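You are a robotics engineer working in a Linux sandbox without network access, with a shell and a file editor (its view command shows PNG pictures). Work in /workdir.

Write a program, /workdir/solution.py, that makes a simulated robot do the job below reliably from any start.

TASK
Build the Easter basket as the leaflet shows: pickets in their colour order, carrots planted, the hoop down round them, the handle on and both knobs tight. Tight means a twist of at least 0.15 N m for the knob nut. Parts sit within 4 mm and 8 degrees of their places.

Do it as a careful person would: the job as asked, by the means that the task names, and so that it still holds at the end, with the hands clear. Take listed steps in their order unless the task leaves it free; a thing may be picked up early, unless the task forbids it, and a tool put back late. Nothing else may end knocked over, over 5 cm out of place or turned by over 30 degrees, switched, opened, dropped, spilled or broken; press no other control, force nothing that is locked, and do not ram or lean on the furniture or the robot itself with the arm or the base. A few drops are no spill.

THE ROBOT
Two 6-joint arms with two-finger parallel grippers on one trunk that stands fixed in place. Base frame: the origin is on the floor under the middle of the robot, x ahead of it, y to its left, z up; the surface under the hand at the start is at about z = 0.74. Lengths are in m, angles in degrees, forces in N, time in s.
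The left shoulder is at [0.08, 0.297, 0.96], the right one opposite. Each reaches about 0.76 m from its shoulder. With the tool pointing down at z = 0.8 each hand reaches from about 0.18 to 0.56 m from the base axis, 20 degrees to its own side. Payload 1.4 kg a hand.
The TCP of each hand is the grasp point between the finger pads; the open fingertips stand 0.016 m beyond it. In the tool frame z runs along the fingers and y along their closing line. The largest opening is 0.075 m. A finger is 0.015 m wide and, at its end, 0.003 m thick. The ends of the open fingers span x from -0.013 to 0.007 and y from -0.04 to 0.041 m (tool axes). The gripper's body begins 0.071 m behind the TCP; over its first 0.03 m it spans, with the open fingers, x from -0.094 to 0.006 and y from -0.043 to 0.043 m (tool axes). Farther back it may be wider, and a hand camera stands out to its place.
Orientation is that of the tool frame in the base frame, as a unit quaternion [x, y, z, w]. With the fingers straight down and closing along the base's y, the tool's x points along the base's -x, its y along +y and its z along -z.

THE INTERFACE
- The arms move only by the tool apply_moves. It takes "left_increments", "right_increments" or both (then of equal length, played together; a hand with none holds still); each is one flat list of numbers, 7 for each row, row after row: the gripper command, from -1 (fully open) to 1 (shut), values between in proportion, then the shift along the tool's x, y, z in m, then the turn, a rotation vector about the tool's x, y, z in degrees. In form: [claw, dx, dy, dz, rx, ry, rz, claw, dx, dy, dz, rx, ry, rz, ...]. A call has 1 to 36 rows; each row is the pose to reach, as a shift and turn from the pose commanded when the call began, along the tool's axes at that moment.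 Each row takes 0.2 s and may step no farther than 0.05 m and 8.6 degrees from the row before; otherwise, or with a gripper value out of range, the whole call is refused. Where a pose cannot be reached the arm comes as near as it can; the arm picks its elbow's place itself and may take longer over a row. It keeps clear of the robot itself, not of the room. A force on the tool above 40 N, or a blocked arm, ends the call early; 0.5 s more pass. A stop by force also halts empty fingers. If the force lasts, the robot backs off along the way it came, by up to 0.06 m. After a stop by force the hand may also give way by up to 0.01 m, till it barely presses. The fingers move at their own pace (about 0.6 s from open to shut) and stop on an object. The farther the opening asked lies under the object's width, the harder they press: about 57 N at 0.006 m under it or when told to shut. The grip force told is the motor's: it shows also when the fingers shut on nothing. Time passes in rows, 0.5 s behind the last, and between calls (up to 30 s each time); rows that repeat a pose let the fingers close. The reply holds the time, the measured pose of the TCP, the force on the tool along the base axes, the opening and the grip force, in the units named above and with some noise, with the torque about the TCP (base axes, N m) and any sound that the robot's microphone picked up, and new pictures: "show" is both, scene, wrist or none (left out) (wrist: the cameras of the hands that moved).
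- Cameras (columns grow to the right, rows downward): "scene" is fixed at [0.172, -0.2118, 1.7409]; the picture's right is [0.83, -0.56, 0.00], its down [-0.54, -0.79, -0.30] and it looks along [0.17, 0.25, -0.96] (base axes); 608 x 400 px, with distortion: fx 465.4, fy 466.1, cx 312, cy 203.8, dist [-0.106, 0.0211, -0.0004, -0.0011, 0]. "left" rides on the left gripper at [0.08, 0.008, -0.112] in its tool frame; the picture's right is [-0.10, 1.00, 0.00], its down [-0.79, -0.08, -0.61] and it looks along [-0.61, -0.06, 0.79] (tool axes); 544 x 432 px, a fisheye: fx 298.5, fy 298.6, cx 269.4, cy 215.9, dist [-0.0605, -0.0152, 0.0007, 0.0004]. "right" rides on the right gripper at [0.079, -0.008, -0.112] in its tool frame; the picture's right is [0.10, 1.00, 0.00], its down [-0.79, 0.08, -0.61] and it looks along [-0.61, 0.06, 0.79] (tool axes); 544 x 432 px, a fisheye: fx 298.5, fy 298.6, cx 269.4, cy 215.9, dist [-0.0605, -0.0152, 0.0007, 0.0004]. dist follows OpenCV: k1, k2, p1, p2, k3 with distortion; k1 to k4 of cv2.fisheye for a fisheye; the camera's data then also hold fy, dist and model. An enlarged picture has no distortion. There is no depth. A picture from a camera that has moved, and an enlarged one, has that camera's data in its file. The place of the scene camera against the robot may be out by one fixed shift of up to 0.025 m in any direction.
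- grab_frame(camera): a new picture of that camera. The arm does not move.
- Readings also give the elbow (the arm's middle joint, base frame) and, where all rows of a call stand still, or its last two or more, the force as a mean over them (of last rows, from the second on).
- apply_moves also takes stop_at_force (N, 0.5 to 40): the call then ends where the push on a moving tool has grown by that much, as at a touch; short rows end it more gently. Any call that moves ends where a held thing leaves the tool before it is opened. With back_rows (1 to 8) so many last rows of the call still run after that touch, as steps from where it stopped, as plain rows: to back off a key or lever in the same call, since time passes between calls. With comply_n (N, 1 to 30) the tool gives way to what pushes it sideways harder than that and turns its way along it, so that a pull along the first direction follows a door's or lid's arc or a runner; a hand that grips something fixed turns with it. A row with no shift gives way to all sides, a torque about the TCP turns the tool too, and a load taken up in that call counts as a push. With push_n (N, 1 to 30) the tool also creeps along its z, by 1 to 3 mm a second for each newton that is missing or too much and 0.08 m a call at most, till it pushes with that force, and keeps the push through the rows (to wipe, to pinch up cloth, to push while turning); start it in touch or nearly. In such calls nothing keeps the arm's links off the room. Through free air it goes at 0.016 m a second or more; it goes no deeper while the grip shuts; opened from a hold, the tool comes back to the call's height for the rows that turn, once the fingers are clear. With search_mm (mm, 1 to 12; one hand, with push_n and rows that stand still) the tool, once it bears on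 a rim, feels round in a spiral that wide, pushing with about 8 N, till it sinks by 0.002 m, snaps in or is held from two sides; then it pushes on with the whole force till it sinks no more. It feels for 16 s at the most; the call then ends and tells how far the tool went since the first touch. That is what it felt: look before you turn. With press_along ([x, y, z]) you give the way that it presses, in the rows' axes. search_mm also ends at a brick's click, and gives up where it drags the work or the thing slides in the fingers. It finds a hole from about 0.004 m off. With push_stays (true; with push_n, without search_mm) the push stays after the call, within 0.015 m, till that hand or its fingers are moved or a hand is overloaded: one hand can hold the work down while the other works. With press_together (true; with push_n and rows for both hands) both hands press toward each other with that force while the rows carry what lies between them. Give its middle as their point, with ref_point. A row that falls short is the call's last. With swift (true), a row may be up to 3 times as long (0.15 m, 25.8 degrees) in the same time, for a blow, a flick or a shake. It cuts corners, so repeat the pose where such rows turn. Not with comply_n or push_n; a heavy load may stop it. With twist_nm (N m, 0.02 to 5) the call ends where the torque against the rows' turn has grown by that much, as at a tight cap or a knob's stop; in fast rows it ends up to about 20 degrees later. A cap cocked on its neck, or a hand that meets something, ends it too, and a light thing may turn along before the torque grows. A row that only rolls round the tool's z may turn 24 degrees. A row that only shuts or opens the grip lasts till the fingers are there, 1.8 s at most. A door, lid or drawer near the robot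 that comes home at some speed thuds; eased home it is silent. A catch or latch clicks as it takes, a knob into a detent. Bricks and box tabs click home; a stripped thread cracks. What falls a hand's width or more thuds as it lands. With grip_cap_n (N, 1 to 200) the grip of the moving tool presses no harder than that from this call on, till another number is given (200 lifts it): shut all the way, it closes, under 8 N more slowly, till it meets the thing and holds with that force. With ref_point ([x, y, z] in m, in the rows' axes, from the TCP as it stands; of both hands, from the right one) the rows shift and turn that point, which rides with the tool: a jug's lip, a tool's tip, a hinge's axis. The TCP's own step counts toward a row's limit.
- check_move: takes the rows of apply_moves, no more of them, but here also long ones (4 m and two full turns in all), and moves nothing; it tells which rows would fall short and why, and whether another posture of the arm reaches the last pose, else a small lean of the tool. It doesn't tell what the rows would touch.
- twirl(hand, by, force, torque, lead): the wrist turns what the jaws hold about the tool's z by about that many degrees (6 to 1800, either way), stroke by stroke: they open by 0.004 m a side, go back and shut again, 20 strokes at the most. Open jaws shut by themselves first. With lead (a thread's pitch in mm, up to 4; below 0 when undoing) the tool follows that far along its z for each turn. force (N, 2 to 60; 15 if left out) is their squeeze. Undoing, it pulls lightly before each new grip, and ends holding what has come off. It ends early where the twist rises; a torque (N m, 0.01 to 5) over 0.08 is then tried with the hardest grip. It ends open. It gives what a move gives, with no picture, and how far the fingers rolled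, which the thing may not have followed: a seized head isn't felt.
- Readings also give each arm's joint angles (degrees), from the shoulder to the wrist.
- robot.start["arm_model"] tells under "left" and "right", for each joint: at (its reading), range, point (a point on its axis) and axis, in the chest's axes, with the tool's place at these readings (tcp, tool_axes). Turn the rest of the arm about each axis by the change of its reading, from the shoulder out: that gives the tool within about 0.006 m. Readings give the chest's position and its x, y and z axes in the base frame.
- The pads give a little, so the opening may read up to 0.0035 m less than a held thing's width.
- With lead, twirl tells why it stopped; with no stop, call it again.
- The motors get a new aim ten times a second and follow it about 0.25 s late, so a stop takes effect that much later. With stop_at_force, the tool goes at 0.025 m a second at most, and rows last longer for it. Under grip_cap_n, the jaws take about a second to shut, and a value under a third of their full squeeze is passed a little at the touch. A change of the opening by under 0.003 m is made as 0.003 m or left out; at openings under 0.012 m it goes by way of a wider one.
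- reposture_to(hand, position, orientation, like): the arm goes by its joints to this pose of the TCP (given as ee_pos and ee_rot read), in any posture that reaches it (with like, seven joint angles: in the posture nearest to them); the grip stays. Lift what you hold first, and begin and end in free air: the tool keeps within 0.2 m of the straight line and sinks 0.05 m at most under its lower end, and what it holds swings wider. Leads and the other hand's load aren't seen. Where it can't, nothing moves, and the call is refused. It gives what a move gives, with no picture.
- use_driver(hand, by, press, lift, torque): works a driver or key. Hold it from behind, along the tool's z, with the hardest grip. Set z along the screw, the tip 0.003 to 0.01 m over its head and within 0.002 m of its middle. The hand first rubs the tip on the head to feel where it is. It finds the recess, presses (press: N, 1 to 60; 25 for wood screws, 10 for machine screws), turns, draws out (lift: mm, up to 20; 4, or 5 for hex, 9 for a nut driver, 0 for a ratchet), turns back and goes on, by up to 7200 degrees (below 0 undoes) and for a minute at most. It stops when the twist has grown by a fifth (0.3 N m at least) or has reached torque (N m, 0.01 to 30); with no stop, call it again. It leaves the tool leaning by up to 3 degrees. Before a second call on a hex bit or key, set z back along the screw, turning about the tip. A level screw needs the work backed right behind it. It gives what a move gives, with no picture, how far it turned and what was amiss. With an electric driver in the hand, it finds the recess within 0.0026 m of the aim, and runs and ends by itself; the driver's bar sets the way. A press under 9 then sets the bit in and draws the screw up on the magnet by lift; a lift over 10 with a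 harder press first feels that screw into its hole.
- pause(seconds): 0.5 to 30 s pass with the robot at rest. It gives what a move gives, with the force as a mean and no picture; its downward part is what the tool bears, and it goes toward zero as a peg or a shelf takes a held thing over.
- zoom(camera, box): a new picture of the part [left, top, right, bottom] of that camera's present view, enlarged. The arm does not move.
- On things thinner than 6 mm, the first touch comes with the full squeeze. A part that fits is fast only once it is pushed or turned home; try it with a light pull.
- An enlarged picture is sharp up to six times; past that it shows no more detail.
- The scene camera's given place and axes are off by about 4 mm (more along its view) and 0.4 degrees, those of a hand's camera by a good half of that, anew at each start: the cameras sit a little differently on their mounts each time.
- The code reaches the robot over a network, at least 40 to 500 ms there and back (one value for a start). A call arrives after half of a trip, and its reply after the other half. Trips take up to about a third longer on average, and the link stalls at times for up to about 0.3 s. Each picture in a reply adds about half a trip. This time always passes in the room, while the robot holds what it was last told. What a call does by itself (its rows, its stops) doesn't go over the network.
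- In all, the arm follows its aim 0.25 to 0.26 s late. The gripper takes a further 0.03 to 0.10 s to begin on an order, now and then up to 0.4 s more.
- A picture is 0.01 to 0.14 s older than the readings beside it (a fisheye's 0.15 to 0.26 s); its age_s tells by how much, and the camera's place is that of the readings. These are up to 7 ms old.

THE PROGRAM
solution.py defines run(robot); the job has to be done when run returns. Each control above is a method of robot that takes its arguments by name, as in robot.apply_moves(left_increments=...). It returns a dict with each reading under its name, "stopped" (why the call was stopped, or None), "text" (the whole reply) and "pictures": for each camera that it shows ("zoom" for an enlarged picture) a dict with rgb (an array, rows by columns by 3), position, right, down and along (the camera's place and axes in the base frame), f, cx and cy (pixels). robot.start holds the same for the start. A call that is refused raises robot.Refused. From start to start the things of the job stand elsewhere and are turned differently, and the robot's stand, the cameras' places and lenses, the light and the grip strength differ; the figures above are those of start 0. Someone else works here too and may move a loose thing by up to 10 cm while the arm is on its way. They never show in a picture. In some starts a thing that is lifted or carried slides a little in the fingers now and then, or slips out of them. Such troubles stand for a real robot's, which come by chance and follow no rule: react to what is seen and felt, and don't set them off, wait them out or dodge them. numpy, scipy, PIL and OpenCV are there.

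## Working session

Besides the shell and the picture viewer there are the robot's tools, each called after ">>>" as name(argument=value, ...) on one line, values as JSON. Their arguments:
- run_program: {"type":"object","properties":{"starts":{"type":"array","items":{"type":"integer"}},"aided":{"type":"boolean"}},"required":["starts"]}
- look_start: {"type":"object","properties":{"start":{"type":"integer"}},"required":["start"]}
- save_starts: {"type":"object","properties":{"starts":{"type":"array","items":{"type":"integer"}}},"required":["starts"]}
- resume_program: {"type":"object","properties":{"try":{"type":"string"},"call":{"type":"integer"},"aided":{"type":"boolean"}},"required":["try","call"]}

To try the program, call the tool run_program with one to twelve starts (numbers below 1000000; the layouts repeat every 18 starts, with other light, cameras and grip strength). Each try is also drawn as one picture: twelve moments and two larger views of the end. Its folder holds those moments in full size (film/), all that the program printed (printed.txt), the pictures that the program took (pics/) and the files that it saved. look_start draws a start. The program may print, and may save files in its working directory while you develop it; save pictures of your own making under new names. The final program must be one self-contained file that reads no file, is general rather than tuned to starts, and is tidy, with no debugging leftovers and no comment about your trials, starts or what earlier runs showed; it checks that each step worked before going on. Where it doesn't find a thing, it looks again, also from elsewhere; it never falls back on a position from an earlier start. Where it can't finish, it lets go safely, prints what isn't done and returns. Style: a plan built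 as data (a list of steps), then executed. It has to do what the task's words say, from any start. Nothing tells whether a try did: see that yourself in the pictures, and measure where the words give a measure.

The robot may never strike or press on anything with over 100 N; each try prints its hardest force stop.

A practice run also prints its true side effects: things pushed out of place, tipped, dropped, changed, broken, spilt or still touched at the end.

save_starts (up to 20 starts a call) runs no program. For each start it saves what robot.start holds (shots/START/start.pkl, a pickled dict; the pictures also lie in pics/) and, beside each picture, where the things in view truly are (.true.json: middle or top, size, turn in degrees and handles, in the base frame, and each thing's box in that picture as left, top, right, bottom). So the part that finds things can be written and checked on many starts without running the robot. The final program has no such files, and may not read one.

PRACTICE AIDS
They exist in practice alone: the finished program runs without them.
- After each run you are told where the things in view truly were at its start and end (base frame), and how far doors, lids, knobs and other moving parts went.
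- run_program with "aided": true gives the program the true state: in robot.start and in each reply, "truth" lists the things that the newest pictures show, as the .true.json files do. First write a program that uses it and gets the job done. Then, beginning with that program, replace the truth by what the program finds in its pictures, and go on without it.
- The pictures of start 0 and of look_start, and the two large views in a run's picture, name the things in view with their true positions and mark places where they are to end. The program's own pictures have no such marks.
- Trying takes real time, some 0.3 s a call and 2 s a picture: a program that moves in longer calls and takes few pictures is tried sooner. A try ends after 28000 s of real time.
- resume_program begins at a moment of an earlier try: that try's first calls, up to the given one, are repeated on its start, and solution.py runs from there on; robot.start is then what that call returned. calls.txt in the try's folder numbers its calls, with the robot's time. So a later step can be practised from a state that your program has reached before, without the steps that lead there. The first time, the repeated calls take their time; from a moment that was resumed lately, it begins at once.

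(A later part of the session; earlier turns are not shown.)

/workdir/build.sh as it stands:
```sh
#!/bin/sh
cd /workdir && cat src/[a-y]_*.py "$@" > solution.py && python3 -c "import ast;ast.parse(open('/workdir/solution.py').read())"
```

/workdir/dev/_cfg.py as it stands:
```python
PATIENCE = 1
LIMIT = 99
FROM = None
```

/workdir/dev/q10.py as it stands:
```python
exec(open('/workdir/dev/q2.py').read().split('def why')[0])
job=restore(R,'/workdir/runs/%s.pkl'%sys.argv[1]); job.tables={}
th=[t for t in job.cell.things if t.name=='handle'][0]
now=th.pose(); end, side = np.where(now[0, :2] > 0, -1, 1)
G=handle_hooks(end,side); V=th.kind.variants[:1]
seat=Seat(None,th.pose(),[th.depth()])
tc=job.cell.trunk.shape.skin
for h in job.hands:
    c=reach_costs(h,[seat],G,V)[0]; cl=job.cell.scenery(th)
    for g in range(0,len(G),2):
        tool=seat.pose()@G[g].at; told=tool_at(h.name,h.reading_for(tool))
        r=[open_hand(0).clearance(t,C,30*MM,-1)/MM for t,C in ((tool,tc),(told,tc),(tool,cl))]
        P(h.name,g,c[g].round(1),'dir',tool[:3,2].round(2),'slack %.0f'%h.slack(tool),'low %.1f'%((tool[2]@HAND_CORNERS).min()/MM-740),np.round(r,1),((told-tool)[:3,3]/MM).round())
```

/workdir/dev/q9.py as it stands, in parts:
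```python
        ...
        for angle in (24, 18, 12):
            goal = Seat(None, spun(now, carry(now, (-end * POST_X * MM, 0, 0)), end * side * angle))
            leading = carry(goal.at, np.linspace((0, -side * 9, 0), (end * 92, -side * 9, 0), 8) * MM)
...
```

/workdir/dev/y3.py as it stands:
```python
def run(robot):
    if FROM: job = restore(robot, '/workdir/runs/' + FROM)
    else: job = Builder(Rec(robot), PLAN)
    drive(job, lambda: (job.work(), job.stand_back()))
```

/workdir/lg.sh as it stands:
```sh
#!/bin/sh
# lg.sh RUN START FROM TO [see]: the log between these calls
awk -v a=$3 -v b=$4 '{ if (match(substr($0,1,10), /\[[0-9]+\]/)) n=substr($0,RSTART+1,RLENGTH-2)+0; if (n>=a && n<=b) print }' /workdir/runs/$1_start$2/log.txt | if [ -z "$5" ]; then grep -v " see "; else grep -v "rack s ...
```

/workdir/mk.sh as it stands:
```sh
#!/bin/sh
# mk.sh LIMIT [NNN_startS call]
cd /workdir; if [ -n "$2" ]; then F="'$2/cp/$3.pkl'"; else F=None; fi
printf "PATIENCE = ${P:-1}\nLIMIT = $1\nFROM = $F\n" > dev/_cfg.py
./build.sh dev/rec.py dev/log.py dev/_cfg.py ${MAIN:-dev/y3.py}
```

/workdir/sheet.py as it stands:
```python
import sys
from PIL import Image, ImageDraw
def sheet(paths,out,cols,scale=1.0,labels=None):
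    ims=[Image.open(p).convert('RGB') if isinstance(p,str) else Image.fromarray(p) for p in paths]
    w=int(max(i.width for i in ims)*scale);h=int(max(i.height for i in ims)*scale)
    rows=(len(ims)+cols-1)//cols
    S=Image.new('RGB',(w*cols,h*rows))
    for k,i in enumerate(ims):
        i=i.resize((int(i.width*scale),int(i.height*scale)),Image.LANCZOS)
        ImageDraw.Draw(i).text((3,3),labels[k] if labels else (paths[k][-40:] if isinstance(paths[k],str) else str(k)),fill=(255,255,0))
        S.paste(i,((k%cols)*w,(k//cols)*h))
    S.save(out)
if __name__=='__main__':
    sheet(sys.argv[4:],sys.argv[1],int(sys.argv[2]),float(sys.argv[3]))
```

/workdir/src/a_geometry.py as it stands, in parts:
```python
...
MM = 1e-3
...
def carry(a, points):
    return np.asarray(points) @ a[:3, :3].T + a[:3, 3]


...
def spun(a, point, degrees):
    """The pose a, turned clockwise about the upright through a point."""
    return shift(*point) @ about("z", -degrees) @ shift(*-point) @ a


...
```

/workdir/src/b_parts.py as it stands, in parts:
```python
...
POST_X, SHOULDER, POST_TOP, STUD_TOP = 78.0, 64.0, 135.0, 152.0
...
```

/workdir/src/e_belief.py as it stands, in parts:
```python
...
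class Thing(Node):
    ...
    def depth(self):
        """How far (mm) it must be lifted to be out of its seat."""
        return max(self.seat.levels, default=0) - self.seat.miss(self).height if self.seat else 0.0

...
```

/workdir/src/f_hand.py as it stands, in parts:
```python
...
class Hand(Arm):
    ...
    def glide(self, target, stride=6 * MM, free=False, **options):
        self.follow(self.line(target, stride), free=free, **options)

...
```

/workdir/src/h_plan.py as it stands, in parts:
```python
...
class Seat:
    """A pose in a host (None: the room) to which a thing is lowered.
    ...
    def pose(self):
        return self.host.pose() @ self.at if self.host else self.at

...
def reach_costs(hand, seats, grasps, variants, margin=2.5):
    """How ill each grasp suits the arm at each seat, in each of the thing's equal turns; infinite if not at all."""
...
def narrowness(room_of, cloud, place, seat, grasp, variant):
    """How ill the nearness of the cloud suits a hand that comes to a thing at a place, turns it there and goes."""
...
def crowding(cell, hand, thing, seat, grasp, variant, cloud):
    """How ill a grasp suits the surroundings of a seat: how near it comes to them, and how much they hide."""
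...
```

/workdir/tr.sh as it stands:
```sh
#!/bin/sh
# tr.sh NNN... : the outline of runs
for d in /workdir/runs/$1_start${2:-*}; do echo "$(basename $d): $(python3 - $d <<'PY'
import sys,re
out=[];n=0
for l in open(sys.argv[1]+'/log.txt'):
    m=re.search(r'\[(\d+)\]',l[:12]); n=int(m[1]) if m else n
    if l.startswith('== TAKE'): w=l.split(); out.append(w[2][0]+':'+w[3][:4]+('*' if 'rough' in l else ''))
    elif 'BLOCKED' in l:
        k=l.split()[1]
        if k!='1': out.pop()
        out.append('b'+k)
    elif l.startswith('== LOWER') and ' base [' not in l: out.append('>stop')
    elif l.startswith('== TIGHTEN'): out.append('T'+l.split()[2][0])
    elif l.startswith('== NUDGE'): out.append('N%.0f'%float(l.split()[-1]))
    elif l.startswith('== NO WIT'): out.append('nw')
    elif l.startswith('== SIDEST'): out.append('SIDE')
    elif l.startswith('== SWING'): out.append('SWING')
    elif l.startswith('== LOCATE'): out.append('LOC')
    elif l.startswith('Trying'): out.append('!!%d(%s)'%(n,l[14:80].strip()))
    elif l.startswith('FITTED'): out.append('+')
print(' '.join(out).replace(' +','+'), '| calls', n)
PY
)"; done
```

```bash
cd /workdir && cat >> dev/q10.py <<'EOF'
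goal = Seat(None, spun(now, carry(now, (-end * POST_X * MM, 0, 0)), end * side * 18))
for h in job.hands:
    for st in (seat,goal):
        c=reach_costs(h,[st],G,V)[0][:,0]
        P(h.name,[(g,round(c[g],1),round(narrowness(h.room,cl,st.pose(),st,G[g],V[0]),1),round(crowding(job.cell,h,th,st,G[g],V[0],cl),1)) for g in range(len(G)) if np.isfinite(c[g])])
EOF
sed -i 's/@HAND_CORNERS/@hand_corners(0)/' dev/q10.py; python3 dev/q10.py 049_start1021/cp/413 | sed 's/np.float64//g' | tail -22
```

```text
left 12 [inf] dir [-0.64 -0.08 -0.76] slack -21 low 1.9 [-5.9 -8.5  1.5] [-0. -8. -1.]
left 14 [inf] dir [-0.64  0.27 -0.72] slack -19 low 0.4 [ 1.6 -1.1  7.2] [-2. -8. -6.]
left 16 [1.7] dir [-0.76 -0.09 -0.64] slack 33 low 1.6 [ 6.3  4.3 16.4] [-5. -7. -6.]
left 18 [2.3] dir [-0.68 -0.42 -0.6 ] slack 37 low 0.3 [ 3.7 -0.  10.6] [-3. -7. -2.]
left 20 [inf] dir [-0.76 -0.09 -0.64] slack -12 low 1.6 [ 0.7 -1.9  8.8] [-2. -5. -4.]
left 22 [inf] dir [-0.76  0.26 -0.6 ] slack -10 low 0.3 [ 7.1  5.7 15.3] [-3. -6. -8.]
right 0 [inf] dir [-0.5  -0.06 -0.87] slack -19 low 2.3 [-6.9 -2.8 -0.5] [5. 8. 5.]
right 2 [inf] dir [-0.43 -0.4  -0.81] slack -20 low 0.5 [-10.2  -6.9  -4.4] [4. 7. 5.]
right 4 [1.1] dir [-0.5  -0.06 -0.87] slack 29 low 2.3 [-14.5  -7.5  -5.7] [3. 7. 5.]
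right 6 [1.7] dir [-0.51  0.28 -0.81] slack 51 low 0.6 [-6.1 -2.1  0.2] [4. 8. 5.]
right 8 [inf] dir [-0.64 -0.08 -0.76] slack -12 low 1.9 [ 0.2  5.  10.3] [6. 8. 6.]
right 10 [inf] dir [-0.56 -0.41 -0.72] slack -12 low 0.4 [-3.2  1.7  4.7] [5. 7. 6.]
right 12 [1.9] dir [-0.64 -0.08 -0.76] slack 18 low 1.9 [-5.9  0.1  1.5] [3. 8. 6.]
right 14 [2.] dir [-0.64  0.27 -0.72] slack 44 low 0.4 [1.6 4.7 7.2] [4. 8. 6.]
right 16 [inf] dir [-0.76 -0.09 -0.64] slack -5 low 1.6 [ 6.3  9.5 16.4] [7. 8. 6.]
right 18 [inf] dir [-0.68 -0.42 -0.6 ] slack -8 low 0.3 [ 3.7  5.4 10.6] [5. 8. 6.]
right 20 [inf] dir [-0.76 -0.09 -0.64] slack 5 low 1.6 [0.7 6.  8.8] [4. 8. 6.]
right 22 [2.4] dir [-0.76  0.26 -0.6 ] slack 32 low 0.3 [ 7.1  8.4 15.3] [5. 8. 7.]
left [(0, (1.0), inf, inf), (1, (1.3), inf, inf), (2, (1.7), inf, inf), (3, (2.0), inf, inf), (8, (1.3), inf, inf), (9, (1.7), inf, inf), (10, (2.0), inf, inf), (11, (2.3), inf, inf), (16, (1.7), inf, inf), (17, (2.0), inf, inf), (18, (2.3), inf, inf), (19, (2.7), inf, inf)]
left [(0, (1.0), np.float32(0.0), np.float32(0.0)), (1, (1.3), np.float32(0.0), np.float32(0.7)), (2, (1.7), np.float32(0.0), np.float32(1.2)), (3, (2.0), np.float32(0.0), np.float32(1.3)), (8, (1.6), np.float32(0.0), np.float32(0.0)), (9, (1.7), np.float32(0.0), np.float32(0.5)), (10, (2.0), np.float32(0.0), np.float32(1.2)), (11, (2.3), np.float32(0.0), np.float32(1.0)), (17, (2.7), np.float32(0.0), np.float32(0.4)), (18, (2.5), np.float32(0.0), np.float32(0.8)), (19, (2.7), np.float32(0.0), np.float32(1.0)), (20, (3.3), np.float32(0.0), np.float32(1.8))]
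right [(4, (1.1), inf, inf), (5, (1.3), inf, inf), (6, (1.7), inf, inf), (7, (2.0), inf, inf), (12, (1.9), inf, inf), (13, (1.7), inf, inf), (14, (2.0), inf, inf), (15, (2.3), inf, inf), (21, (2.6), inf, inf), (22, (2.4), inf, inf), (23, (2.7), inf, inf)]
right [(4, (1.0), np.float32(0.0), np.float32(1.8)), (5, (1.3), np.float32(0.0), np.float32(1.7)), (6, (1.7), np.float32(0.0), np.float32(1.8)), (7, (2.0), np.float32(0.0), np.float32(2.3)), (12, (1.5), np.float32(0.0), np.float32(1.8)), (13, (1.7), np.float32(0.0), np.float32(1.7)), (14, (2.0), np.float32(0.0), np.float32(1.9)), (15, (2.3), np.float32(0.0), np.float32(2.4)), (21, (2.1), np.float32(0.0), np.float32(1.8)), (22, (2.3), np.float32(0.0), np.float32(2.1)), (23, (2.7), np.float32(0.0), np.float32(2.5))]
```

```bash
cd /workdir && python3 - <<'EOF'
import sys
sys.path.insert(0,'dev'); from ed import sub
sub('h','''    and `spin` the degrees by which the thing is then turned clockwise.
''','''    `spin` the degrees by which the thing is then turned clockwise, and `lift` how high above all edges it comes.
''')
sub('h','spin=0, kind=None):','spin=0, kind=None, lift=16):')
sub('h','''        self.hover, self.leeway = max(levels, default=0) + 16, 3.3 if host and not release else 6.5
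        self.failures = 0
''','''        self.lift, self.hover = lift, max(levels, default=0) + lift
        self.leeway, self.failures = 3.3 if host and not release else 6.5, 0
''')
sub('h','seats = [Seat(None, thing.pose(), [thing.depth()]), goal, *stops]','seats = [Seat(None, thing.pose(), [thing.depth()], lift=goal.lift), goal, *stops]')
sub('j','end * side * angle))','end * side * angle), lift=0)')
EOF
sed -i 's/end \* side \* angle))/end * side * angle), lift=0)/' dev/q9.py
./mk.sh 99; python3 dev/q9.py 049_start1021/cp/327 049_start1021/cp/413
```

```text
049_start1021/cp/327 handle [ 0.179 -0.051  0.74 ] 0 -83 base [0.46 0.14] -105
 take inf [] 0.7207708358764648
   24 0.0 8.937519031326994 ('right', array([[-0.65 ,  0.098, -0.754],
       [ 0.16 ,  0.023,  0.756]])) [ 0.212 -0.054]
   18 0.0127876 8.623282249356922 ('right', array([[-0.65 ,  0.098, -0.754],
       [ 0.16 ,  0.023,  0.756]])) [ 0.204 -0.052]
 take 5.0111382041196775 ('right', True) 0.3427865505218506
   24 0.0 5.919876271583338 ('right', array([[-0.492,  0.098, -0.865],
       [ 0.177, -0.126,  0.758]])) [ 0.236 -0.051]
   18 0.0 4.783080013658458 ('right', array([[-0.492,  0.098, -0.865],
       [ 0.177, -0.126,  0.758]])) [ 0.228 -0.053]
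   12 0.0 2.4419748292229118 ('right', array([[-0.492,  0.098, -0.865],
       [ 0.177, -0.126,  0.758]])) [ 0.22  -0.053]
049_start1021/cp/413 handle [ 0.181 -0.051  0.74 ] 0 -83 base [0.462 0.14 ] -105
 take inf [] 0.655487060546875
   24 0.076000005 8.37229767482194 ('right', array([[-0.771,  0.084, -0.632],
       [ 0.162,  0.023,  0.754]])) [ 0.214 -0.054]
 take 2.7340519992022907 ('right', False) 0.213698148727417
```

```bash
cd /workdir && P=3 ./mk.sh 13 049_start1021 413
```

```text
(no output)
```

>>> resume_program(try="049_start1021", call=413)

```text
start 1021: the program ran to its end; ended at 977 s after 80 calls; force stops 0; side effects: none; picture: runs/055_start1021/film.png
truly, at the start (base frame, m): basket base middle [0.513, 0.085, 0.816], turned 90.0 degrees; pink picket middle [0.422, 0.348, 0.791], turned -80.0 degrees; yellow picket middle [0.388, 0.289, 0.791], turned -80.0 degrees; blue picket middle [0.336, 0.333, 0.791], turned -80.0 degrees; lilac picket middle [0.466, 0.355, 0.791], turned -80.0 degrees; lilac picket middle [0.431, 0.296, 0.791], turned -80.0 degrees; blue picket middle [0.379, 0.34, 0.791], turned -80.0 degrees; yellow picket middle [0.345, 0.281, 0.791], turned -80.0 degrees; pink picket middle [0.475, 0.304, 0.791], turned -80.0 degrees; felt carrot middle [0.266, 0.338, 0.798], turned -102.0 degrees; felt carrot middle [0.255, 0.283, 0.798], turned -102.0 degrees; felt carrot middle [0.243, 0.228, 0.798], turned -102.0 degrees; basket hoop middle [0.302, -0.022, 0.747], turned 81.0 degrees; basket handle middle [0.191, -0.047, 0.757], turned -83.0 degrees; knob nut middle [0.376, 0.152, 0.752], turned 85.0 degrees; knob nut middle [0.417, -0.166, 0.752], turned -143.0 degrees
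truly, at the end (base frame, m): basket base middle [0.488, 0.132, 0.816], turned 87.0 degrees; pink picket middle [0.526, 0.083, 0.791], turned 87.0 degrees; yellow picket middle [0.528, 0.114, 0.791], turned 87.0 degrees; blue picket middle [0.532, 0.145, 0.791], turned -93.0 degrees; lilac picket middle [0.533, 0.176, 0.791], turned -93.0 degrees; lilac picket middle [0.443, 0.088, 0.791], turned 86.0 degrees; blue picket middle [0.444, 0.118, 0.791], turned -94.0 degrees; yellow picket middle [0.446, 0.149, 0.791], turned -93.0 degrees; pink picket middle [0.448, 0.181, 0.791], turned 87.0 degrees; felt carrot middle [0.486, 0.092, 0.798], turned -4.0 degrees; felt carrot middle [0.491, 0.172, 0.798], turned 130.0 degrees; felt carrot middle [0.488, 0.132, 0.798], turned 162.0 degrees; basket hoop middle [0.488, 0.131, 0.811], turned -93.0 degrees; basket handle middle [0.488, 0.132, 0.892], turned 87.0 degrees; knob nut middle [0.376, 0.152, 0.752], turned 85.0 degrees; knob nut middle [0.417, -0.166, 0.752], turned -143.0 degrees
fitted 13 calls 493 real 203 busy 184
```

```bash
cd /workdir && ./tr.sh 055; ./lg.sh 055 1021 413 450 see; P=3 ./mk.sh 13 049_start1012 379
```

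```text
055_start1021: SWING SIDE !!420(the right arm stopped: it fell short.) SWING SWING SWING SIDE !!444(the left arm stopped: it fell short.) SWING l:hand b1+ | calls 493
[414] t809 r travel [0.327 0.07 1.006] err [-2. 0.4 -1. -0.1 0.1 -0.1] F [1.1 2.7 -0.3] w 75.0 0.0
 [415] see r base share 0.91/0.95 n 208 moved [0. -0.3 -0.8 0. -0. 0.1]
 [416] see r pink picket share 1.00/1.00 n 28 moved [0.1 0. 0.1 0.1 -0.2 -0.]
 [416] see r yellow picket share 1.00/1.00 n 19 moved [-0.1 0.1 0.3 0. -0.1 -0.]
 [416] see r blue picket share 1.00/1.00 n 22 moved [-0.1 -0.1 -0. 0.1 -0. -0.1]
 [416] see r lilac picket share 0.76/0.76 n 56 moved [-0. -0.1 0.2 -0. 0.1 -0.1]
 [416] see r lilac picket share 0.77/0.77 n 55 moved [-0.2 -0.2 -0.2 0.3 0.7 -0.3]
 [416] see r carrot share 0.78/0.78 n 59 moved [-0.4 0.3 -0.8 -0.5 4.4 -0.]
 [416] see r carrot share 0.79/0.79 n 59 moved [-0.5 0.1 -1.1 -0.5 4.8 0.2]
 [416] see r carrot share 0.96/0.96 n 57 moved [-0.2 -0.2 -0.2 -2. -2.4 -0.]
 [416] see r carrot share 0.96/0.96 n 57 moved [-1. 0.1 -1.1 -4.4 2.2 -0.]
 [416] see r lilac picket share 1.00/1.00 n 49 moved [-0.1 -0. 0.1 -0. -0.1 -0.]
 [416] see r blue picket share 1.00/1.00 n 58 moved [0.2 0.1 0.2 0. 0.1 -0.1]
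 [416] see r yellow picket share 0.99/0.99 n 57 moved [0. -0.2 0. -0. -0.1 0.1]
 [416] see r pink picket share 0.98/0.98 n 55 moved [-0.1 -0. 0.1 -0.1 -0. -0.1]
 [416] see r hoop share 0.83/0.98 n 323 moved [-0. -0.1 0.1 -0. 0. -0.1]
 [416] see r hoop share 0.83/0.98 n 323 moved [-0. -0.2 0.1 -0. 0. -0.1]
[417] t812 l travel [0.404 0.227 0.993] err [-1. -0.4 0.9 0.1 -0.1 -0.2] F [-0.3 -0.8 1.] w 75.0 0.0
 [418] see l base share 0.91/0.95 n 179 moved [-0.1 -1.1 -1.5 -0.1 0. -0.]
 [418] see l handle share 0.64/0.68 n 136 moved [0.8 0.4 0.3 -0.1 -0.2 -0.]
 [418] see l handle share 0.65/0.65 n 139 moved [1.6 0.3 -0. -0. -0. -1.3]
 [418] see l knob nut share 1.00/1.00 n 70 moved [0.6 -0. 0. 0. -0. 0.1]
 [419] see l pink picket share 0.82/0.82 n 62 moved [-0.1 0.3 0.1 0.1 0.1 0.2]
 [419] see l pink picket share 0.82/0.82 n 63 moved [-0.3 0.3 -0.1 -0. 0.4 0.7]
 [419] see l yellow picket share 0.99/0.99 n 39 moved [0.1 -0. 0. -0. -0. -0.]
 [419] see l blue picket share 1.00/1.00 n 30 moved [-0.2 0.2 0.2 -0.1 0.2 0.1]
 [419] see l lilac picket share 1.00/1.00 n 36 moved [0.1 -0. -0. 0. 0. 0.]
 [419] see l carrot share 0.95/0.95 n 64 moved [0.4 1. 1.7 0.4 -2.6 0.]
 [419] see l carrot share 0.90/0.90 n 59 moved [-1.3 -0.1 1.4 1.7 2.2 0.]
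 [419] see l carrot share 0.89/0.89 n 68 moved [-1. 1.1 1.6 2.9 -0.5 -0.]
 [419] see l lilac picket share 1.00/1.00 n 55 moved [0. -0.2 -0. 0. -0. 0.1]
 [419] see l blue picket share 1.00/1.00 n 52 moved [-0. -0. 0.1 0. -0.1 0.1]
 [419] see l yellow picket share 1.00/1.00 n 37 moved [-0.1 0.1 0. -0. 0.1 0.]
 [419] see l hoop share 0.77/0.98 n 206 moved [-0.2 -0.1 0. -0. -0.1 0.1]
 [419] see l hoop share 0.78/0.98 n 207 moved [-0.2 -0.1 0.1 0. -0.1 0.1]
 worst [0.9 0.8 0.8 3.3 0.8] carrots [np.float64(2.1), np.float64(1.1), np.float64(1.7)] 
CHECKPOINT 419 fitted 12 real 11
== SWING [0.182 -0.051 0.757] -83
[420] t820 l travel [0.25 0.45 1.] err [-0.4 -2.2 -1.1 0.2 0.4 0.1] F [-1.7 -2. -1.2] w 75.0 0.1
== SIDESTEP
Trying again: the right arm stopped: it fell short.
CHECKPOINT 423 fitted 12 real 24
== SWING [0.182 -0.051 0.757] -83
[424] t832 r travel [0.189 0.02 0.776] err [0.4 -1.1 1.6 0.2 0. 0.1] F [-2.7 -2.4 0.9] w 0.0 38.6
 [425] see r handle share 0.99/0.99 n 154 moved [-0.6 -0.6 -1.2 -0.2 0.1 0.1]
[426] t835 r glide z25.2 err [-0.2 0.4 1.7 -0. -0.1 -0.] F [2.6 2.5 -1.5] w 0.0 38.3
 [427] see r handle share 0.96/0.96 n 144 moved [-0.7 -0.3 0. -0.2 -0. -0.1]
[428] t838 r glide z13.8 err [0.4 0.5 0.1 -0.1 0.1 -0.2] F [1.2 0.6 1.2] w 0.0 38.9
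[429] t842 r glide z12.0 err [-7.3 2.3 7. -1.9 0.3 0.7] F [0.9 2. -0.2] w 0.0 38.9
[431] t844 r grip 0 F [-0.4 0. -0.2] w 0.0 37.9
[432] t846 r glide z40.7 err [1. 1. 0.5 -0.1 -0.3 -0.2] F [-1.8 -0.6 -0.9] w 0.0 38.6
 [433] see r handle share 0.97/0.97 n 137 moved [3.5 -22.6 -0.4 -0.1 -0.2 11.6]
 [433] see r base share 0.10/0.10 n 29 moved [1. 0.2 -1.7 -0.3 -0. -0.1]
 swung to [0.193 -0.05 0.757] -96
== SWING [0.193 -0.05 0.757] -96
[434] t852 r travel [0.197 -0.129 0.783] err [-3.2 -0.5 -1.4 -0.2 0.3 -0.] F [-0.1 -0.6 0.9] w 0.0 39.2
 [435] see r right share 0.64/1.00 n 51 moved [-0.9 0.1 -0.5 -0. -0. 0.1]
 [435] see r handle share 0.95/0.95 n 84 moved [-0.9 -0.4 -0.2 -0.1 0.1 0.1]
 [435] see r base share 0.00/0.00 n 25 moved [-0.1 -0.3 -0.2 -0. -0. 0.]
[436] t855 r glide z29.9 err [-0.1 -0.7 0.1 -0. -0.1 0.] F [1.6 0. 0.3] w 0.0 38.5
 [437] see r right share 0.61/1.00 n 52 moved [-0.9 0.1 -0.5 0. -0.1 0.]
 [437] see r handle share 0.82/0.82 n 76 moved [-0.6 -0.1 -0.4 -0.2 0.1 -0.]
 [437] see r handle share 0.82/0.82 n 76 moved [-0.7 -0.2 -0.5 -0.2 0.1 0.]
[438] t858 r glide z16.1 err [1.3 1.2 -0.6 0. -0. -0.] F [0.8 -0.5 4.] w 0.0 37.8
[439] t862 r glide z13.8 err [-7. -2.1 7.2 -2.3 -0.1 1.1] F [-2.6 -2.7 2.4] w 0.0 38.7
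[441] t864 r grip 0 F [1. 0.5 0.] w 0.0 39.1
[442] t866 r glide z47.2 err [1.1 0.6 -0.3 -0.1 -0.4 0.1] F [-4.3 -3.6 0.8] w 0.0 38.2
 [443] see r right share 0.69/0.94 n 52 moved [-0.9 0.1 -0.5 0.1 -0.1 -0.1]
 [443] see r handle share 0.92/0.92 n 85 moved [1.9 -11. -0.6 -0.1 0. -6.9]
 [443] see r knob nut share 1.00/1.00 n 23 moved [-0. 0.3 0.8 0.1 -0.1 0.]
 swung to [0.217 -0.052 0.757] -79
== SWING [0.217 -0.052 0.757] -79
[444] t874 r travel [0.25 -0.45 1.] err [3.9 0.1 1.9 -0.2 -0.7 -0.3] F [2.1 -0.6 0.4] w 0.0 38.6
== SIDESTEP
Trying again: the left arm stopped: it fell short.
CHECKPOINT 447 fitted 12 real 88
== SWING [0.217 -0.052 0.757] -79
[448] t888 l travel [0.208 0.026 0.788] err [2.4 1.7 -0.4 0. 0.2 -0.2] F [1.8 -1.5 -1.2] w 0.0 37.5
 [449] see l handle share 0.99/0.99 n 80 moved [0.4 -0.6 0. -0. -0.1 0.1]
[450] t890 l glide z47.8 err [-0.1 1.1 -0.4 -0. 0.6 -0.1] F [1.7 -1.9 -1.2] w 0.0 37.4
```

>>> resume_program(try="049_start1012", call=379)

```text
start 1012: the program ran to its end; ended at 692 s after 40 calls; force stops 0; side effects: none; picture: runs/056_start1012/film.png
truly, at the start (base frame, m): basket base middle [0.549, 0.055, 0.816], turned -81.0 degrees; pink picket middle [0.566, 0.301, 0.791], turned -89.0 degrees; yellow picket middle [0.523, 0.248, 0.791], turned -89.0 degrees; blue picket middle [0.478, 0.3, 0.791], turned -89.0 degrees; lilac picket middle [0.61, 0.302, 0.791], turned -89.0 degrees; lilac picket middle [0.567, 0.249, 0.791], turned -89.0 degrees; blue picket middle [0.522, 0.3, 0.791], turned -89.0 degrees; yellow picket middle [0.479, 0.248, 0.791], turned -89.0 degrees; pink picket middle [0.611, 0.25, 0.791], turned -89.0 degrees; felt carrot middle [0.355, 0.264, 0.798], turned -100.0 degrees;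 felt carrot middle [0.345, 0.209, 0.798], turned -100.0 degrees; felt carrot middle [0.336, 0.153, 0.798], turned -100.0 degrees; basket hoop middle [0.45, -0.167, 0.747], turned 72.0 degrees; basket handle middle [0.421, 0.102, 0.757], turned -91.0 degrees; knob nut middle [0.638, -0.08, 0.752], turned 84.0 degrees; knob nut middle [0.334, 0.047, 0.752], turned 33.0 degrees
truly, at the end (base frame, m): basket base middle [0.426, -0.138, 0.816], turned -90.0 degrees; pink picket middle [0.383, -0.091, 0.791], turned -90.0 degrees; yellow picket middle [0.383, -0.123, 0.791], turned 90.0 degrees; blue picket middle [0.383, -0.153, 0.791], turned -90.0 degrees; lilac picket middle [0.467, -0.091, 0.791], turned -90.0 degrees; lilac picket middle [0.383, -0.185, 0.791], turned 90.0 degrees; blue picket middle [0.467, -0.123, 0.791], turned -90.0 degrees; yellow picket middle [0.469, -0.154, 0.791], turned -90.0 degrees; pink picket middle [0.467, -0.185, 0.791], turned -90.0 degrees; felt carrot middle [0.426, -0.138, 0.798], turned -105.0 degrees; felt carrot middle [0.422, -0.102, 0.798], turned -149.0 degrees; felt carrot middle [0.426, -0.178, 0.798], turned -31.0 degrees; basket hoop middle [0.426, -0.138, 0.811], turned 90.0 degrees; basket handle middle [0.421, 0.102, 0.757], turned -91.0 degrees; knob nut middle [0.638, -0.08, 0.752], turned 84.0 degrees; knob nut middle [0.334, 0.047, 0.752], turned 33.0 degrees
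fitted 11 calls 419 real 77 busy 66
```

```bash
cd /workdir && python3 - <<'EOF'
import sys
sys.path.insert(0,'dev'); from ed import sub
sub('f','if opening and opening < self.width - 20:','if opening is not None and opening < self.width - 20:')
EOF
./tr.sh 056; ./lg.sh 056 1012 379 450 see | grep -v "picket share" | head -90; ./lg.sh 055 1021 450 493 | grep -E "SW|swung|TAKE|BLOCK|miss"
```

```text
056_start1012: N-6 !!398(the carrot does not sit right.) N-6 !!408(the right arm stopped: stopped in row 3 (right hand): the held thi) N-5 !!418(the right arm stopped: stopped in row 2 (right hand): the held thi) | calls 419
[380] t627 r travel [0.362 -0.226 0.991] err [-0.1 -1.1 -0.6 0. 0.1 0.2] F [-1.9 0.4 -2.8] w 75.0 0.3
 [381] see r base share 0.93/0.97 n 180 moved [0.2 -2. 1.5 -0.2 -0.3 0.1]
 [381] see r handle share 0.66/0.90 n 115 moved [-0.1 0.1 -0.1 -0. -0. -0.1]
 [381] see r handle share 0.61/0.75 n 111 moved [-20.5 2.2 -0.1 0. 0.1 -1.7]
 [381] see r knob nut share 1.00/1.00 n 73 moved [0.1 0.3 0.1 -0. 0. -0.]
 [381] see r knob nut share 1.00/1.00 n 71 moved [0.1 0.5 0.2 -0. -0. 0.]
 [382] see r carrot share 0.95/0.95 n 50 moved [-0.4 0.2 -0.1 0.1 0.7 -0.]
 [382] see r carrot share 0.95/0.95 n 69 moved [-0.4 1.3 -0.5 0.8 0.9 -0.]
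 [382] see r hoop share 0.80/0.99 n 232 moved [0. 0.2 -0.1 0. -0. 0.1]
 [382] see r hoop share 0.80/0.99 n 232 moved [0. 0.2 -0.1 0. -0. 0.1]
[383] t631 l travel [0.308 -0.037 1.005] err [1.7 2. 0.6 -0.5 0.2 -0.4] F [2.1 -2.3 1.5] w 75.0 0.1
 [384] see l base share 0.92/0.96 n 205 moved [-1.4 -0.8 1.1 -0.2 0.2 -0.2]
 [384] see l knob nut share 1.00/1.00 n 72 moved [0.2 0.6 0.5 0. -0.1 0.1]
 [385] see l carrot share 0.94/0.94 n 60 moved [0.2 -0. 1.3 1. -1.3 0.]
 [385] see l carrot share 0.93/0.93 n 35 moved [-0.6 -0.1 2.3 1.3 -1.9 0.]
 [385] see l hoop share 0.88/0.98 n 313 moved [-0.3 -0.7 1. 0.1 0.1 -0.1]
 worst [1. 0.7 1. 4. 0.8] carrots [np.float64(2.8), np.float64(3.5)] [-0. 0.2 -0. 0.3 -2. 0.1 -1.2 -5.4]
CHECKPOINT 385 fitted 11 real 10
== NUDGE carrot -6.5
[386] t638 l travel [0.25 0.45 1.] err [0.5 -0.9 -0.7 -0.3 -0.2 0.5] F [-0.9 -1.7 -2.1] w 75.0 0.0
[387] t640 r grip 30 F [0.3 1. -0.9] w 30.2 0.1
[388] t645 r travel [0.412 -0.097 0.884] err [0.8 -1.8 1.2 0.3 0.5 0.3] F [-2.7 -1.4 -0.3] w 30.2 0.0
 [389] see r base share 0.96/0.98 n 137 moved [-1.3 -0.5 0.5 -0.1 0.2 -0.1]
 [389] see r carrot share 0.96/0.96 n 77 moved [0.4 -0.6 0.9 -1.4 -0.5 0.]
 [389] see r knob nut share 1.00/1.00 n 80 moved [0.2 0.2 0.3 -0. -0. 0.]
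[390] t648 r glide z112.9 err [1. 0.5 1.2 -0.2 0.3 -0.1] F [-0.4 1.3 1.6] w 30.2 0.0
 [391] see r base share 0.96/0.98 n 52 moved [-0.3 -0.7 1. -0.2 0.2 0.]
 [391] see r carrot share 0.89/0.89 n 72 moved [1.3 -1. -0.1 -0.8 -1.3 -0.]
[392] t650 r glide z95.3 err [0.6 -1.2 0.2 0.1 -0.1 -0.2] F [2.2 0.9 1.4] w 30.2 0.0
[393] t650 r grip 14 F [0.2 0.2 2.1] w 15.0 9.3
[394] t653 r glide z95.3 err [-3.3 -2.9 0.1 0.4 -0.2 -0.2] F [-3.9 -3. 0.1] w 15.0 9.4
[396] t654 r grip 30 F [0.1 -0.2 0.6] w 31.0 0.1
[397] t657 r glide z144.6 err [-1.7 -0.1 -2.1 0.3 -0.1 -0.2] F [-4.3 -2.1 -1.9] w 31.0 0.0
 [398] see r base share 0.89/0.94 n 80 moved [0. -0.9 1.3 -0.1 0. 0.1]
 [398] see r carrot share 0.92/0.92 n 68 moved [1. -0.8 -0.3 -5. -4.5 0.1]
 now -35.0
Trying again: the carrot does not sit right.
CHECKPOINT 398 fitted 11 real 40
== NUDGE carrot -5.7
[399] t661 r travel [0.409 -0.096 0.884] err [-0.6 -1.4 -2.3 0.4 -0.3 -0.1] F [3. 3. 0.1] w 31.0 0.0
 [400] see r base share 0.96/0.96 n 225 moved [0.2 -0.1 -0.1 -0.1 -0. -0.1]
 [400] see r carrot share 0.96/0.96 n 70 moved [0.1 -0.7 0.5 -0.1 0.3 -0.]
 [400] see r knob nut share 1.00/1.00 n 78 moved [0. 0. -0.3 0. 0. 0.]
[401] t664 r glide z112.8 err [1.2 1.1 0.5 -0.1 -0.2 0.1] F [-0.8 0.3 0.6] w 31.0 0.2
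 [402] see r base share 0.95/0.95 n 48 moved [-0.2 0.2 -0.3 -0.2 0.2 0.]
 [402] see r carrot share 0.88/0.88 n 62 moved [1. -0.7 -0.1 -0.2 -0.8 -0.]
[403] t666 r glide z95.2 err [1.8 -0.1 0.9 0.1 -0.1 -0.] F [-0.3 0.5 0.7] w 31.0 0.0
[404] t667 r grip 14 F [-0.6 0.6 3.1] w 14.5 11.9
 [405] apply_moves stopped in row 3 (right hand): the held thing left the tool; the commanded pose is now the measured one stopped in row 3 
[407] t670 r grip 30 F [0.8 -0.4 0.4] w 31.0 0.0
[408] t673 r glide z145.0 err [0.2 -1.4 -2.8 0.3 -0.1 -0.3] F [-1. -0.8 -1.3] w 31.0 0.0
Trying again: the right arm stopped: stopped in row 3 (right hand): the held thing left the tool; the commanded pose is now the measured one
CHECKPOINT 408 fitted 11 real 59
== NUDGE carrot -5.4
[409] t676 r travel [0.409 -0.095 0.884] err [-0. -1. -2.9 0.1 0. 0.] F [2.5 1.2 0.1] w 31.0 0.1
 [410] see r base share 0.96/0.97 n 224 moved [0.1 -0.1 0.1 -0. -0. -0.1]
 [410] see r carrot share 0.95/0.95 n 71 moved [0.8 -0.5 -0.2 -0.8 -1.6 0.]
 [410] see r knob nut share 1.00/1.00 n 78 moved [0.1 0. -0.2 0. 0. 0.]
[411] t678 r glide z112.8 err [0.1 0.3 0.4 -0.2 -0. -0.1] F [-1.3 0.5 1.6] w 31.0 0.1
 [412] see r base share 0.93/0.93 n 44 moved [-0. -0.4 0.5 -0.2 0. 0.1]
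 [412] see r carrot share 0.91/0.91 n 63 moved [1. -0.8 -0.4 -0.6 -1. -0.]
[413] t680 r glide z95.1 err [-0.6 -0.6 0.5 -0.3 -0.1 0.2] F [0.6 0.2 0.9] w 31.0 0.1
[414] t681 r grip 14 F [0.2 0.3 3.3] w 14.3 12.3
 [415] apply_moves stopped in row 2 (right hand): the held thing left the tool; the commanded pose is now the measured one stopped in row 2 
[417] t684 r grip 30 F [-0.3 0.1 0.5] w 30.0 0.0
[418] t687 r glide z145.0 err [-0.2 -1.2 -1.7 0.4 0. -0.3] F [-0.3 -0.2 -0.9] w 30.0 0.1
Trying again: the right arm stopped: stopped in row 2 (right hand): the held thing left the tool; the commanded pose is now the measured one
[419] t692 r travel [0.25 -0.45 1.] err [1.8 1.1 0.9 0.4 0.1 -0.] F [2.9 -0.1 0.2] w 30.0 0.0
 swung to [0.239 -0.048 0.757] -96
== TAKE left handle tilt 0 [0.239 -0.049 0.74]
 BLOCKED 1 [0.4 1.6 0.1] aim [-0.2 0. -0.1]
 miss [0. 0.3 -1.1 0.1 -0.1]
```

```bash
cd /workdir && python3 - <<'EOF'
import sys
sys.path.insert(0,'dev'); from ed import sub
sub('b','squash=6, spare=8, approach=50)','squash=1, spare=8, approach=50)')
sub('j','''        """Set a planted thing upright: a carrot by its top, a picket by a push with the outer one of the open fingers."""''',
'''        """Set a planted thing upright: a carrot by a light pinch, a picket by a push with the outer one of the open fingers."""''')
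sub('j','''                hand.glide(seat.pose() @ inward @ variant @ grasp.at, 1.5 * MM)
''','''                for _ in range(1 + soft):
                    with contextlib.suppress(Stopped):
                        hand.glide(seat.pose() @ inward @ variant @ grasp.at, 1.5 * MM)
''')
EOF
P=3 ./mk.sh 13 049_start1012 379
```

```text
(no output)
```

>>> resume_program(try="049_start1012", call=379)

```text
start 1012: the program ran to its end; ended at 706 s after 41 calls; force stops 0; side effects: none; picture: runs/057_start1012/film.png
truly, at the start (base frame, m): basket base middle [0.549, 0.055, 0.816], turned -81.0 degrees; pink picket middle [0.566, 0.301, 0.791], turned -89.0 degrees; yellow picket middle [0.523, 0.248, 0.791], turned -89.0 degrees; blue picket middle [0.478, 0.3, 0.791], turned -89.0 degrees; lilac picket middle [0.61, 0.302, 0.791], turned -89.0 degrees; lilac picket middle [0.567, 0.249, 0.791], turned -89.0 degrees; blue picket middle [0.522, 0.3, 0.791], turned -89.0 degrees; yellow picket middle [0.479, 0.248, 0.791], turned -89.0 degrees; pink picket middle [0.611, 0.25, 0.791], turned -89.0 degrees; felt carrot middle [0.355, 0.264, 0.798], turned -100.0 degrees; felt carrot middle [0.345, 0.209, 0.798], turned -100.0 degrees; felt carrot middle [0.336, 0.153, 0.798], turned -100.0 degrees; basket hoop middle [0.45, -0.167, 0.747], turned 72.0 degrees; basket handle middle [0.421, 0.102, 0.757], turned -91.0 degrees; knob nut middle [0.638, -0.08, 0.752], turned 84.0 degrees; knob nut middle [0.334, 0.047, 0.752], turned 33.0 degrees
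truly, at the end (base frame, m): basket base middle [0.425, -0.138, 0.816], turned -90.0 degrees; pink picket middle [0.382, -0.092, 0.791], turned -89.0 degrees; yellow picket middle [0.382, -0.123, 0.791], turned 90.0 degrees; blue picket middle [0.382, -0.154, 0.791], turned -89.0 degrees; lilac picket middle [0.466, -0.091, 0.792], turned -90.0 degrees; lilac picket middle [0.383, -0.185, 0.791], turned 90.0 degrees; blue picket middle [0.466, -0.123, 0.791], turned -90.0 degrees; yellow picket middle [0.467, -0.153, 0.792], turned -90.0 degrees; pink picket middle [0.466, -0.185, 0.791], turned -90.0 degrees; felt carrot middle [0.425, -0.138, 0.798], turned -105.0 degrees; felt carrot middle [0.421, -0.103, 0.797], turned -146.0 degrees; felt carrot middle [0.426, -0.179, 0.798], turned -31.0 degrees; basket hoop middle [0.425, -0.138, 0.811], turned 90.0 degrees; basket handle middle [0.421, 0.102, 0.757], turned -91.0 degrees; knob nut middle [0.638, -0.08, 0.752], turned 84.0 degrees; knob nut middle [0.334, 0.047, 0.752], turned 33.0 degrees
fitted 11 calls 420 real 86 busy 75
```

```bash
cd /workdir && ./tr.sh 057; ./lg.sh 057 1012 386 410 see | grep -v -E "picket share|nut share|base share" | head -60; ls runs/057_start1012/ov | tr '\n' ' '; python3 sheet.py v/a.png 3 0.8 runs/057_start1012/ov/389.jpg runs/057_start1012/ov/391.jpg runs/057_start1012/ov/399.jpg
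```

```text
057_start1012: N-6 !!399(the carrot does not sit right.) N-6 !!408(the right arm stopped: stopped in row 1 (right hand): the held thi) N-7 !!418(the right arm stopped: stopped in row 1 (right hand): the held thi) | calls 420
[386] t639 l travel [0.25 0.45 1.] err [1.5 0.6 0.7 -0.2 -0.2 0.5] F [0.5 -0.2 0.] w 75.0 0.0
[387] t640 r grip 30 F [0.2 -0.2 -1.] w 30.2 0.1
[388] t642 r travel [0.414 -0.128 0.876] err [-0.3 -0.5 2.4 0.1 -0.1 0.5] F [-3.7 -1.4 0.2] w 30.2 0.0
 [389] see r carrot share 0.88/0.90 n 40 moved [-0.2 0.2 1.4 -0.8 1.3 0.]
 [389] see r handle share 1.00/1.00 n 25 moved [0. -0.1 -0. 0. -0. 0.]
[390] t645 r glide z106.2 err [1.2 0.2 0.5 -0. -0.2 -0.1] F [-1.1 -0.6 1.5] w 30.2 0.0
 [391] see r carrot share 0.74/0.85 n 33 moved [-0.2 1. -0.1 -0.6 0.9 0.]
 [391] see r carrot share 0.74/0.80 n 34 moved [-0.9 0.9 -1.1 -1. 2.6 -0.2]
[392] t647 r glide z89.1 err [0.1 0.8 0.2 -0. -0. -0.] F [-0.3 -1.1 0.5] w 30.2 0.0
[393] t648 r grip 18 F [1.7 -1.4 1.2] w 19.0 3.8
[394] t650 r glide z89.9 err [-2.2 -0.3 -0.5 -0.2 0.1 -0.] F [-5.4 -0.9 -0.5] w 18.7 3.3
[395] t651 r glide z89.9 err [-1. -1.9 -0.2 -0.2 0.1 0.3] F [-5. -1.9 -0.1] w 18.7 2.6
[397] t653 r grip 30 F [-3.1 -0.7 0.5] w 30.7 0.1
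[398] t656 r glide z136.9 err [-0.5 -1. -2.9 -0.2 -0. 0.2] F [-1.8 -0.5 -1.8] w 30.7 0.0
 [399] see r carrot share 0.83/0.90 n 30 moved [-1. -0.6 -0.6 -5.8 -2.2 -0.]
 [399] see r carrot share 0.84/0.90 n 30 moved [-0.8 -0.6 -0.6 -5.8 -2.3 0.2]
 now -33.2
Trying again: the carrot does not sit right.
CHECKPOINT 399 fitted 11 real 35
== NUDGE carrot -5.8
[400] t666 r travel [0.409 -0.093 0.884] err [1.3 -0.5 1.7 -0.2 0.1 0.3] F [0.2 -0.8 1.6] w 30.7 0.1
 [401] see r carrot share 0.91/0.92 n 76 moved [-0.5 -1.2 0.8 -1.1 -0.7 0.]
[402] t669 r glide z112.8 err [2.2 -0.7 -0.8 -0.1 0.3 0.1] F [0. 1.4 1.8] w 30.7 0.1
 [403] see r carrot share 0.86/0.95 n 70 moved [-1. -1.5 0.5 -0.9 0.3 0.1]
[404] t671 r glide z95.1 err [0.4 0.4 0.1 -0.1 0.4 -0.2] F [-0.6 -0.1 0.6] w 30.7 0.0
 [405] apply_moves stopped in row 1 (right hand): the held thing left the tool; the commanded pose is now the measured one stopped in row 1 
[407] t674 r grip 30 F [0.8 0.1 0.2] w 31.0 0.2
[408] t677 r glide z144.4 err [-0.2 -0.5 -1.9 0.5 0.1 -0.] F [-1.6 -1.5 -1.2] w 31.0 0.0
Trying again: the right arm stopped: stopped in row 1 (right hand): the held thing left the tool; the commanded pose is now the measured one
CHECKPOINT 408 fitted 11 real 58
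== NUDGE carrot -6.6
[410] t687 r travel [0.419 -0.135 0.877] err [-1.2 1.4 0.4 0.2 -0.2 -0.4] F [-0.2 -0.6 1.] w 31.0 0.0
381.jpg 382.jpg 384.jpg 385.jpg 389.jpg 391.jpg 399.jpg 401.jpg 403.jpg 411.jpg 413.jpg 
```

View /workdir/v/a.png

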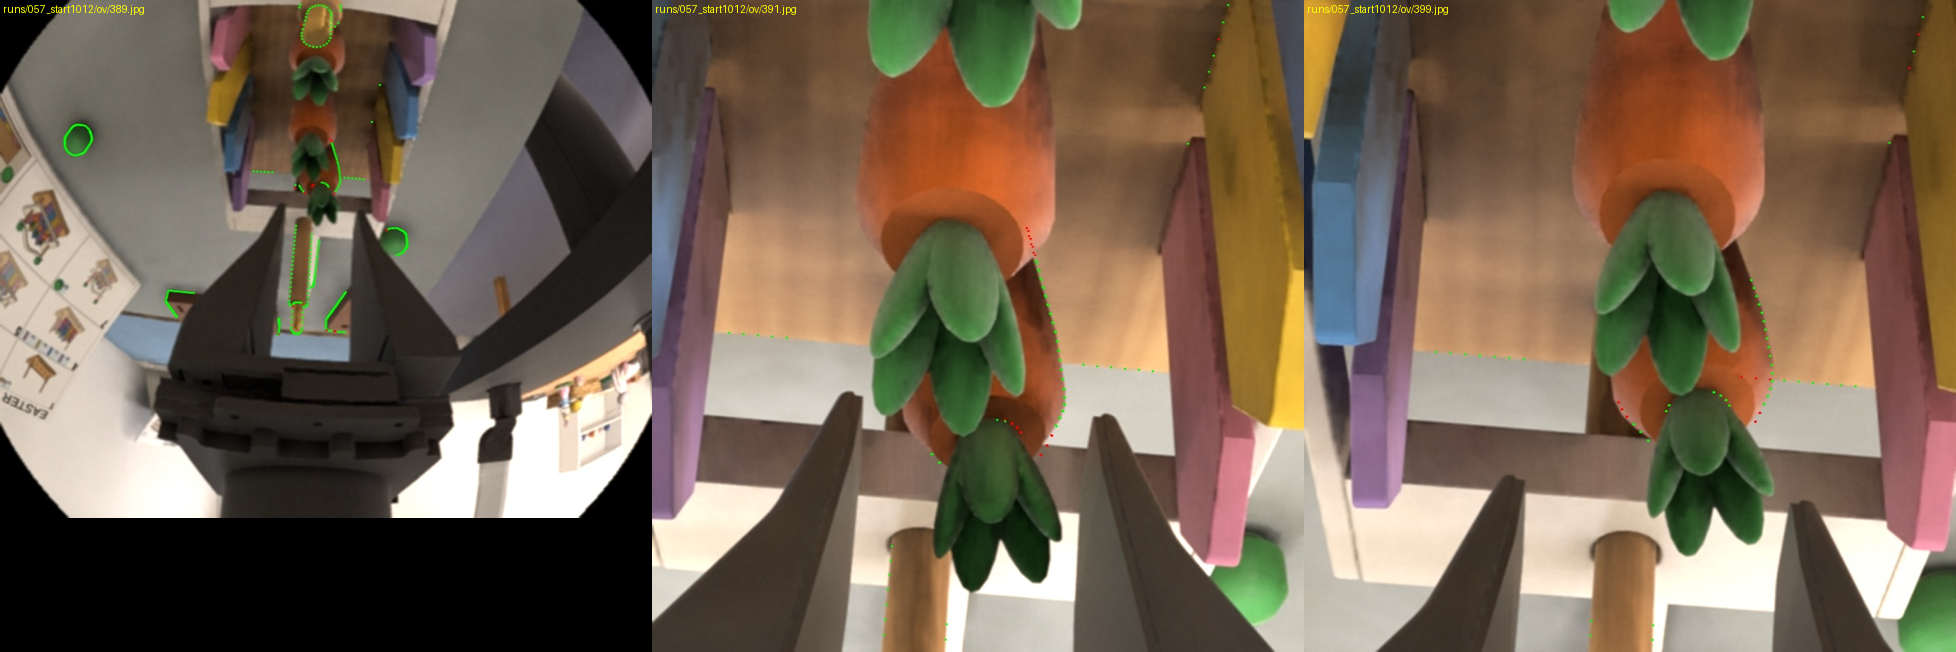

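```bash
cd /workdir && ./tr.sh 049 1012; grep -n -E "TAKE.*carrot|FITTED \('carrot|worst|CHECKPOINT" runs/049_start1012/log.txt | sed 's/np.float64//g' | cut -c1-150 | sed -n 5,40p
```

```text
049_start1012: l:base >stop l:lila+ l:blue+ l:yell+ l:pink+ l:carr+ l:carr+ l:carr+ l:pink*+ l:yell+ l:blue b1+ l:lila* >stop l:lila b1+ N6 l:hoop+ l:base >stop !!376(the carrot is not where it was.) LOC !!379(no way to bring the carrot.) !!379(no way to bring the carrot.) !!379(no way to bring the carrot.) !!379(no way to bring the carrot.) | calls 381
312:   worst [0.4 0.8 0.4 3.4 0.4] carrots [] 
313:CHECKPOINT 121 fitted 4 real 270
314:== TAKE left carrot tilt 10 [0.328 0.153 0.746]
370:FITTED ('carrot', array([-0.1,  0. , -0.1,  2. , -0. ]))
371:CHECKPOINT 144 fitted 5 real 321
372:== TAKE left carrot tilt 10 [0.338 0.208 0.746]
421:FITTED ('carrot', array([-0. , -0. , -0. ,  0.7, -0. ]))
436:   worst [0.6 0.7 0.8 3.3 0.8] carrots [(1.5), (1.5)] 
437:CHECKPOINT 166 fitted 6 real 368
438:== TAKE left carrot tilt 20 [0.348 0.264 0.746]
485:FITTED ('carrot', array([ 0.1, -0. , -0. ,  1.3, -0. ]))
487:   worst [0.7 0.7 0.8 3.3 0.8] carrots [(1.4), (1.5), (1.3)] 
488:CHECKPOINT 188 fitted 7 real 418
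535:CHECKPOINT 211 fitted 8 real 475
582:CHECKPOINT 231 fitted 9 real 516
632:CHECKPOINT 253 fitted 10 real 556
757:   worst [0.8 0.6 0.8 3.7 0.9] carrots [(0.7), (1.7), (1.1)] [ 5.5  0.1  0.3  2.4 -3.9  0.3  0.3 -5. ]
758:CHECKPOINT 307 fitted 11 real 665
790:   worst [1.  0.6 0.9 3.8 0.8] carrots [(1.0), (1.9), (1.4)] [ 5.9  0.   0.7  2.1 -3.4  0.5  0.6 -5. ]
882:   worst [1.8 0.9 1.  3.9 3.7] carrots [(1.2), (2.0), (1.5)] 
883:CHECKPOINT 353 fitted 12 real 748
960:CHECKPOINT 379 fitted 11 real 815
962:CHECKPOINT 379 fitted 11 real 867
964:CHECKPOINT 379 fitted 11 real 913
966:CHECKPOINT 379 fitted 11 real 961
```

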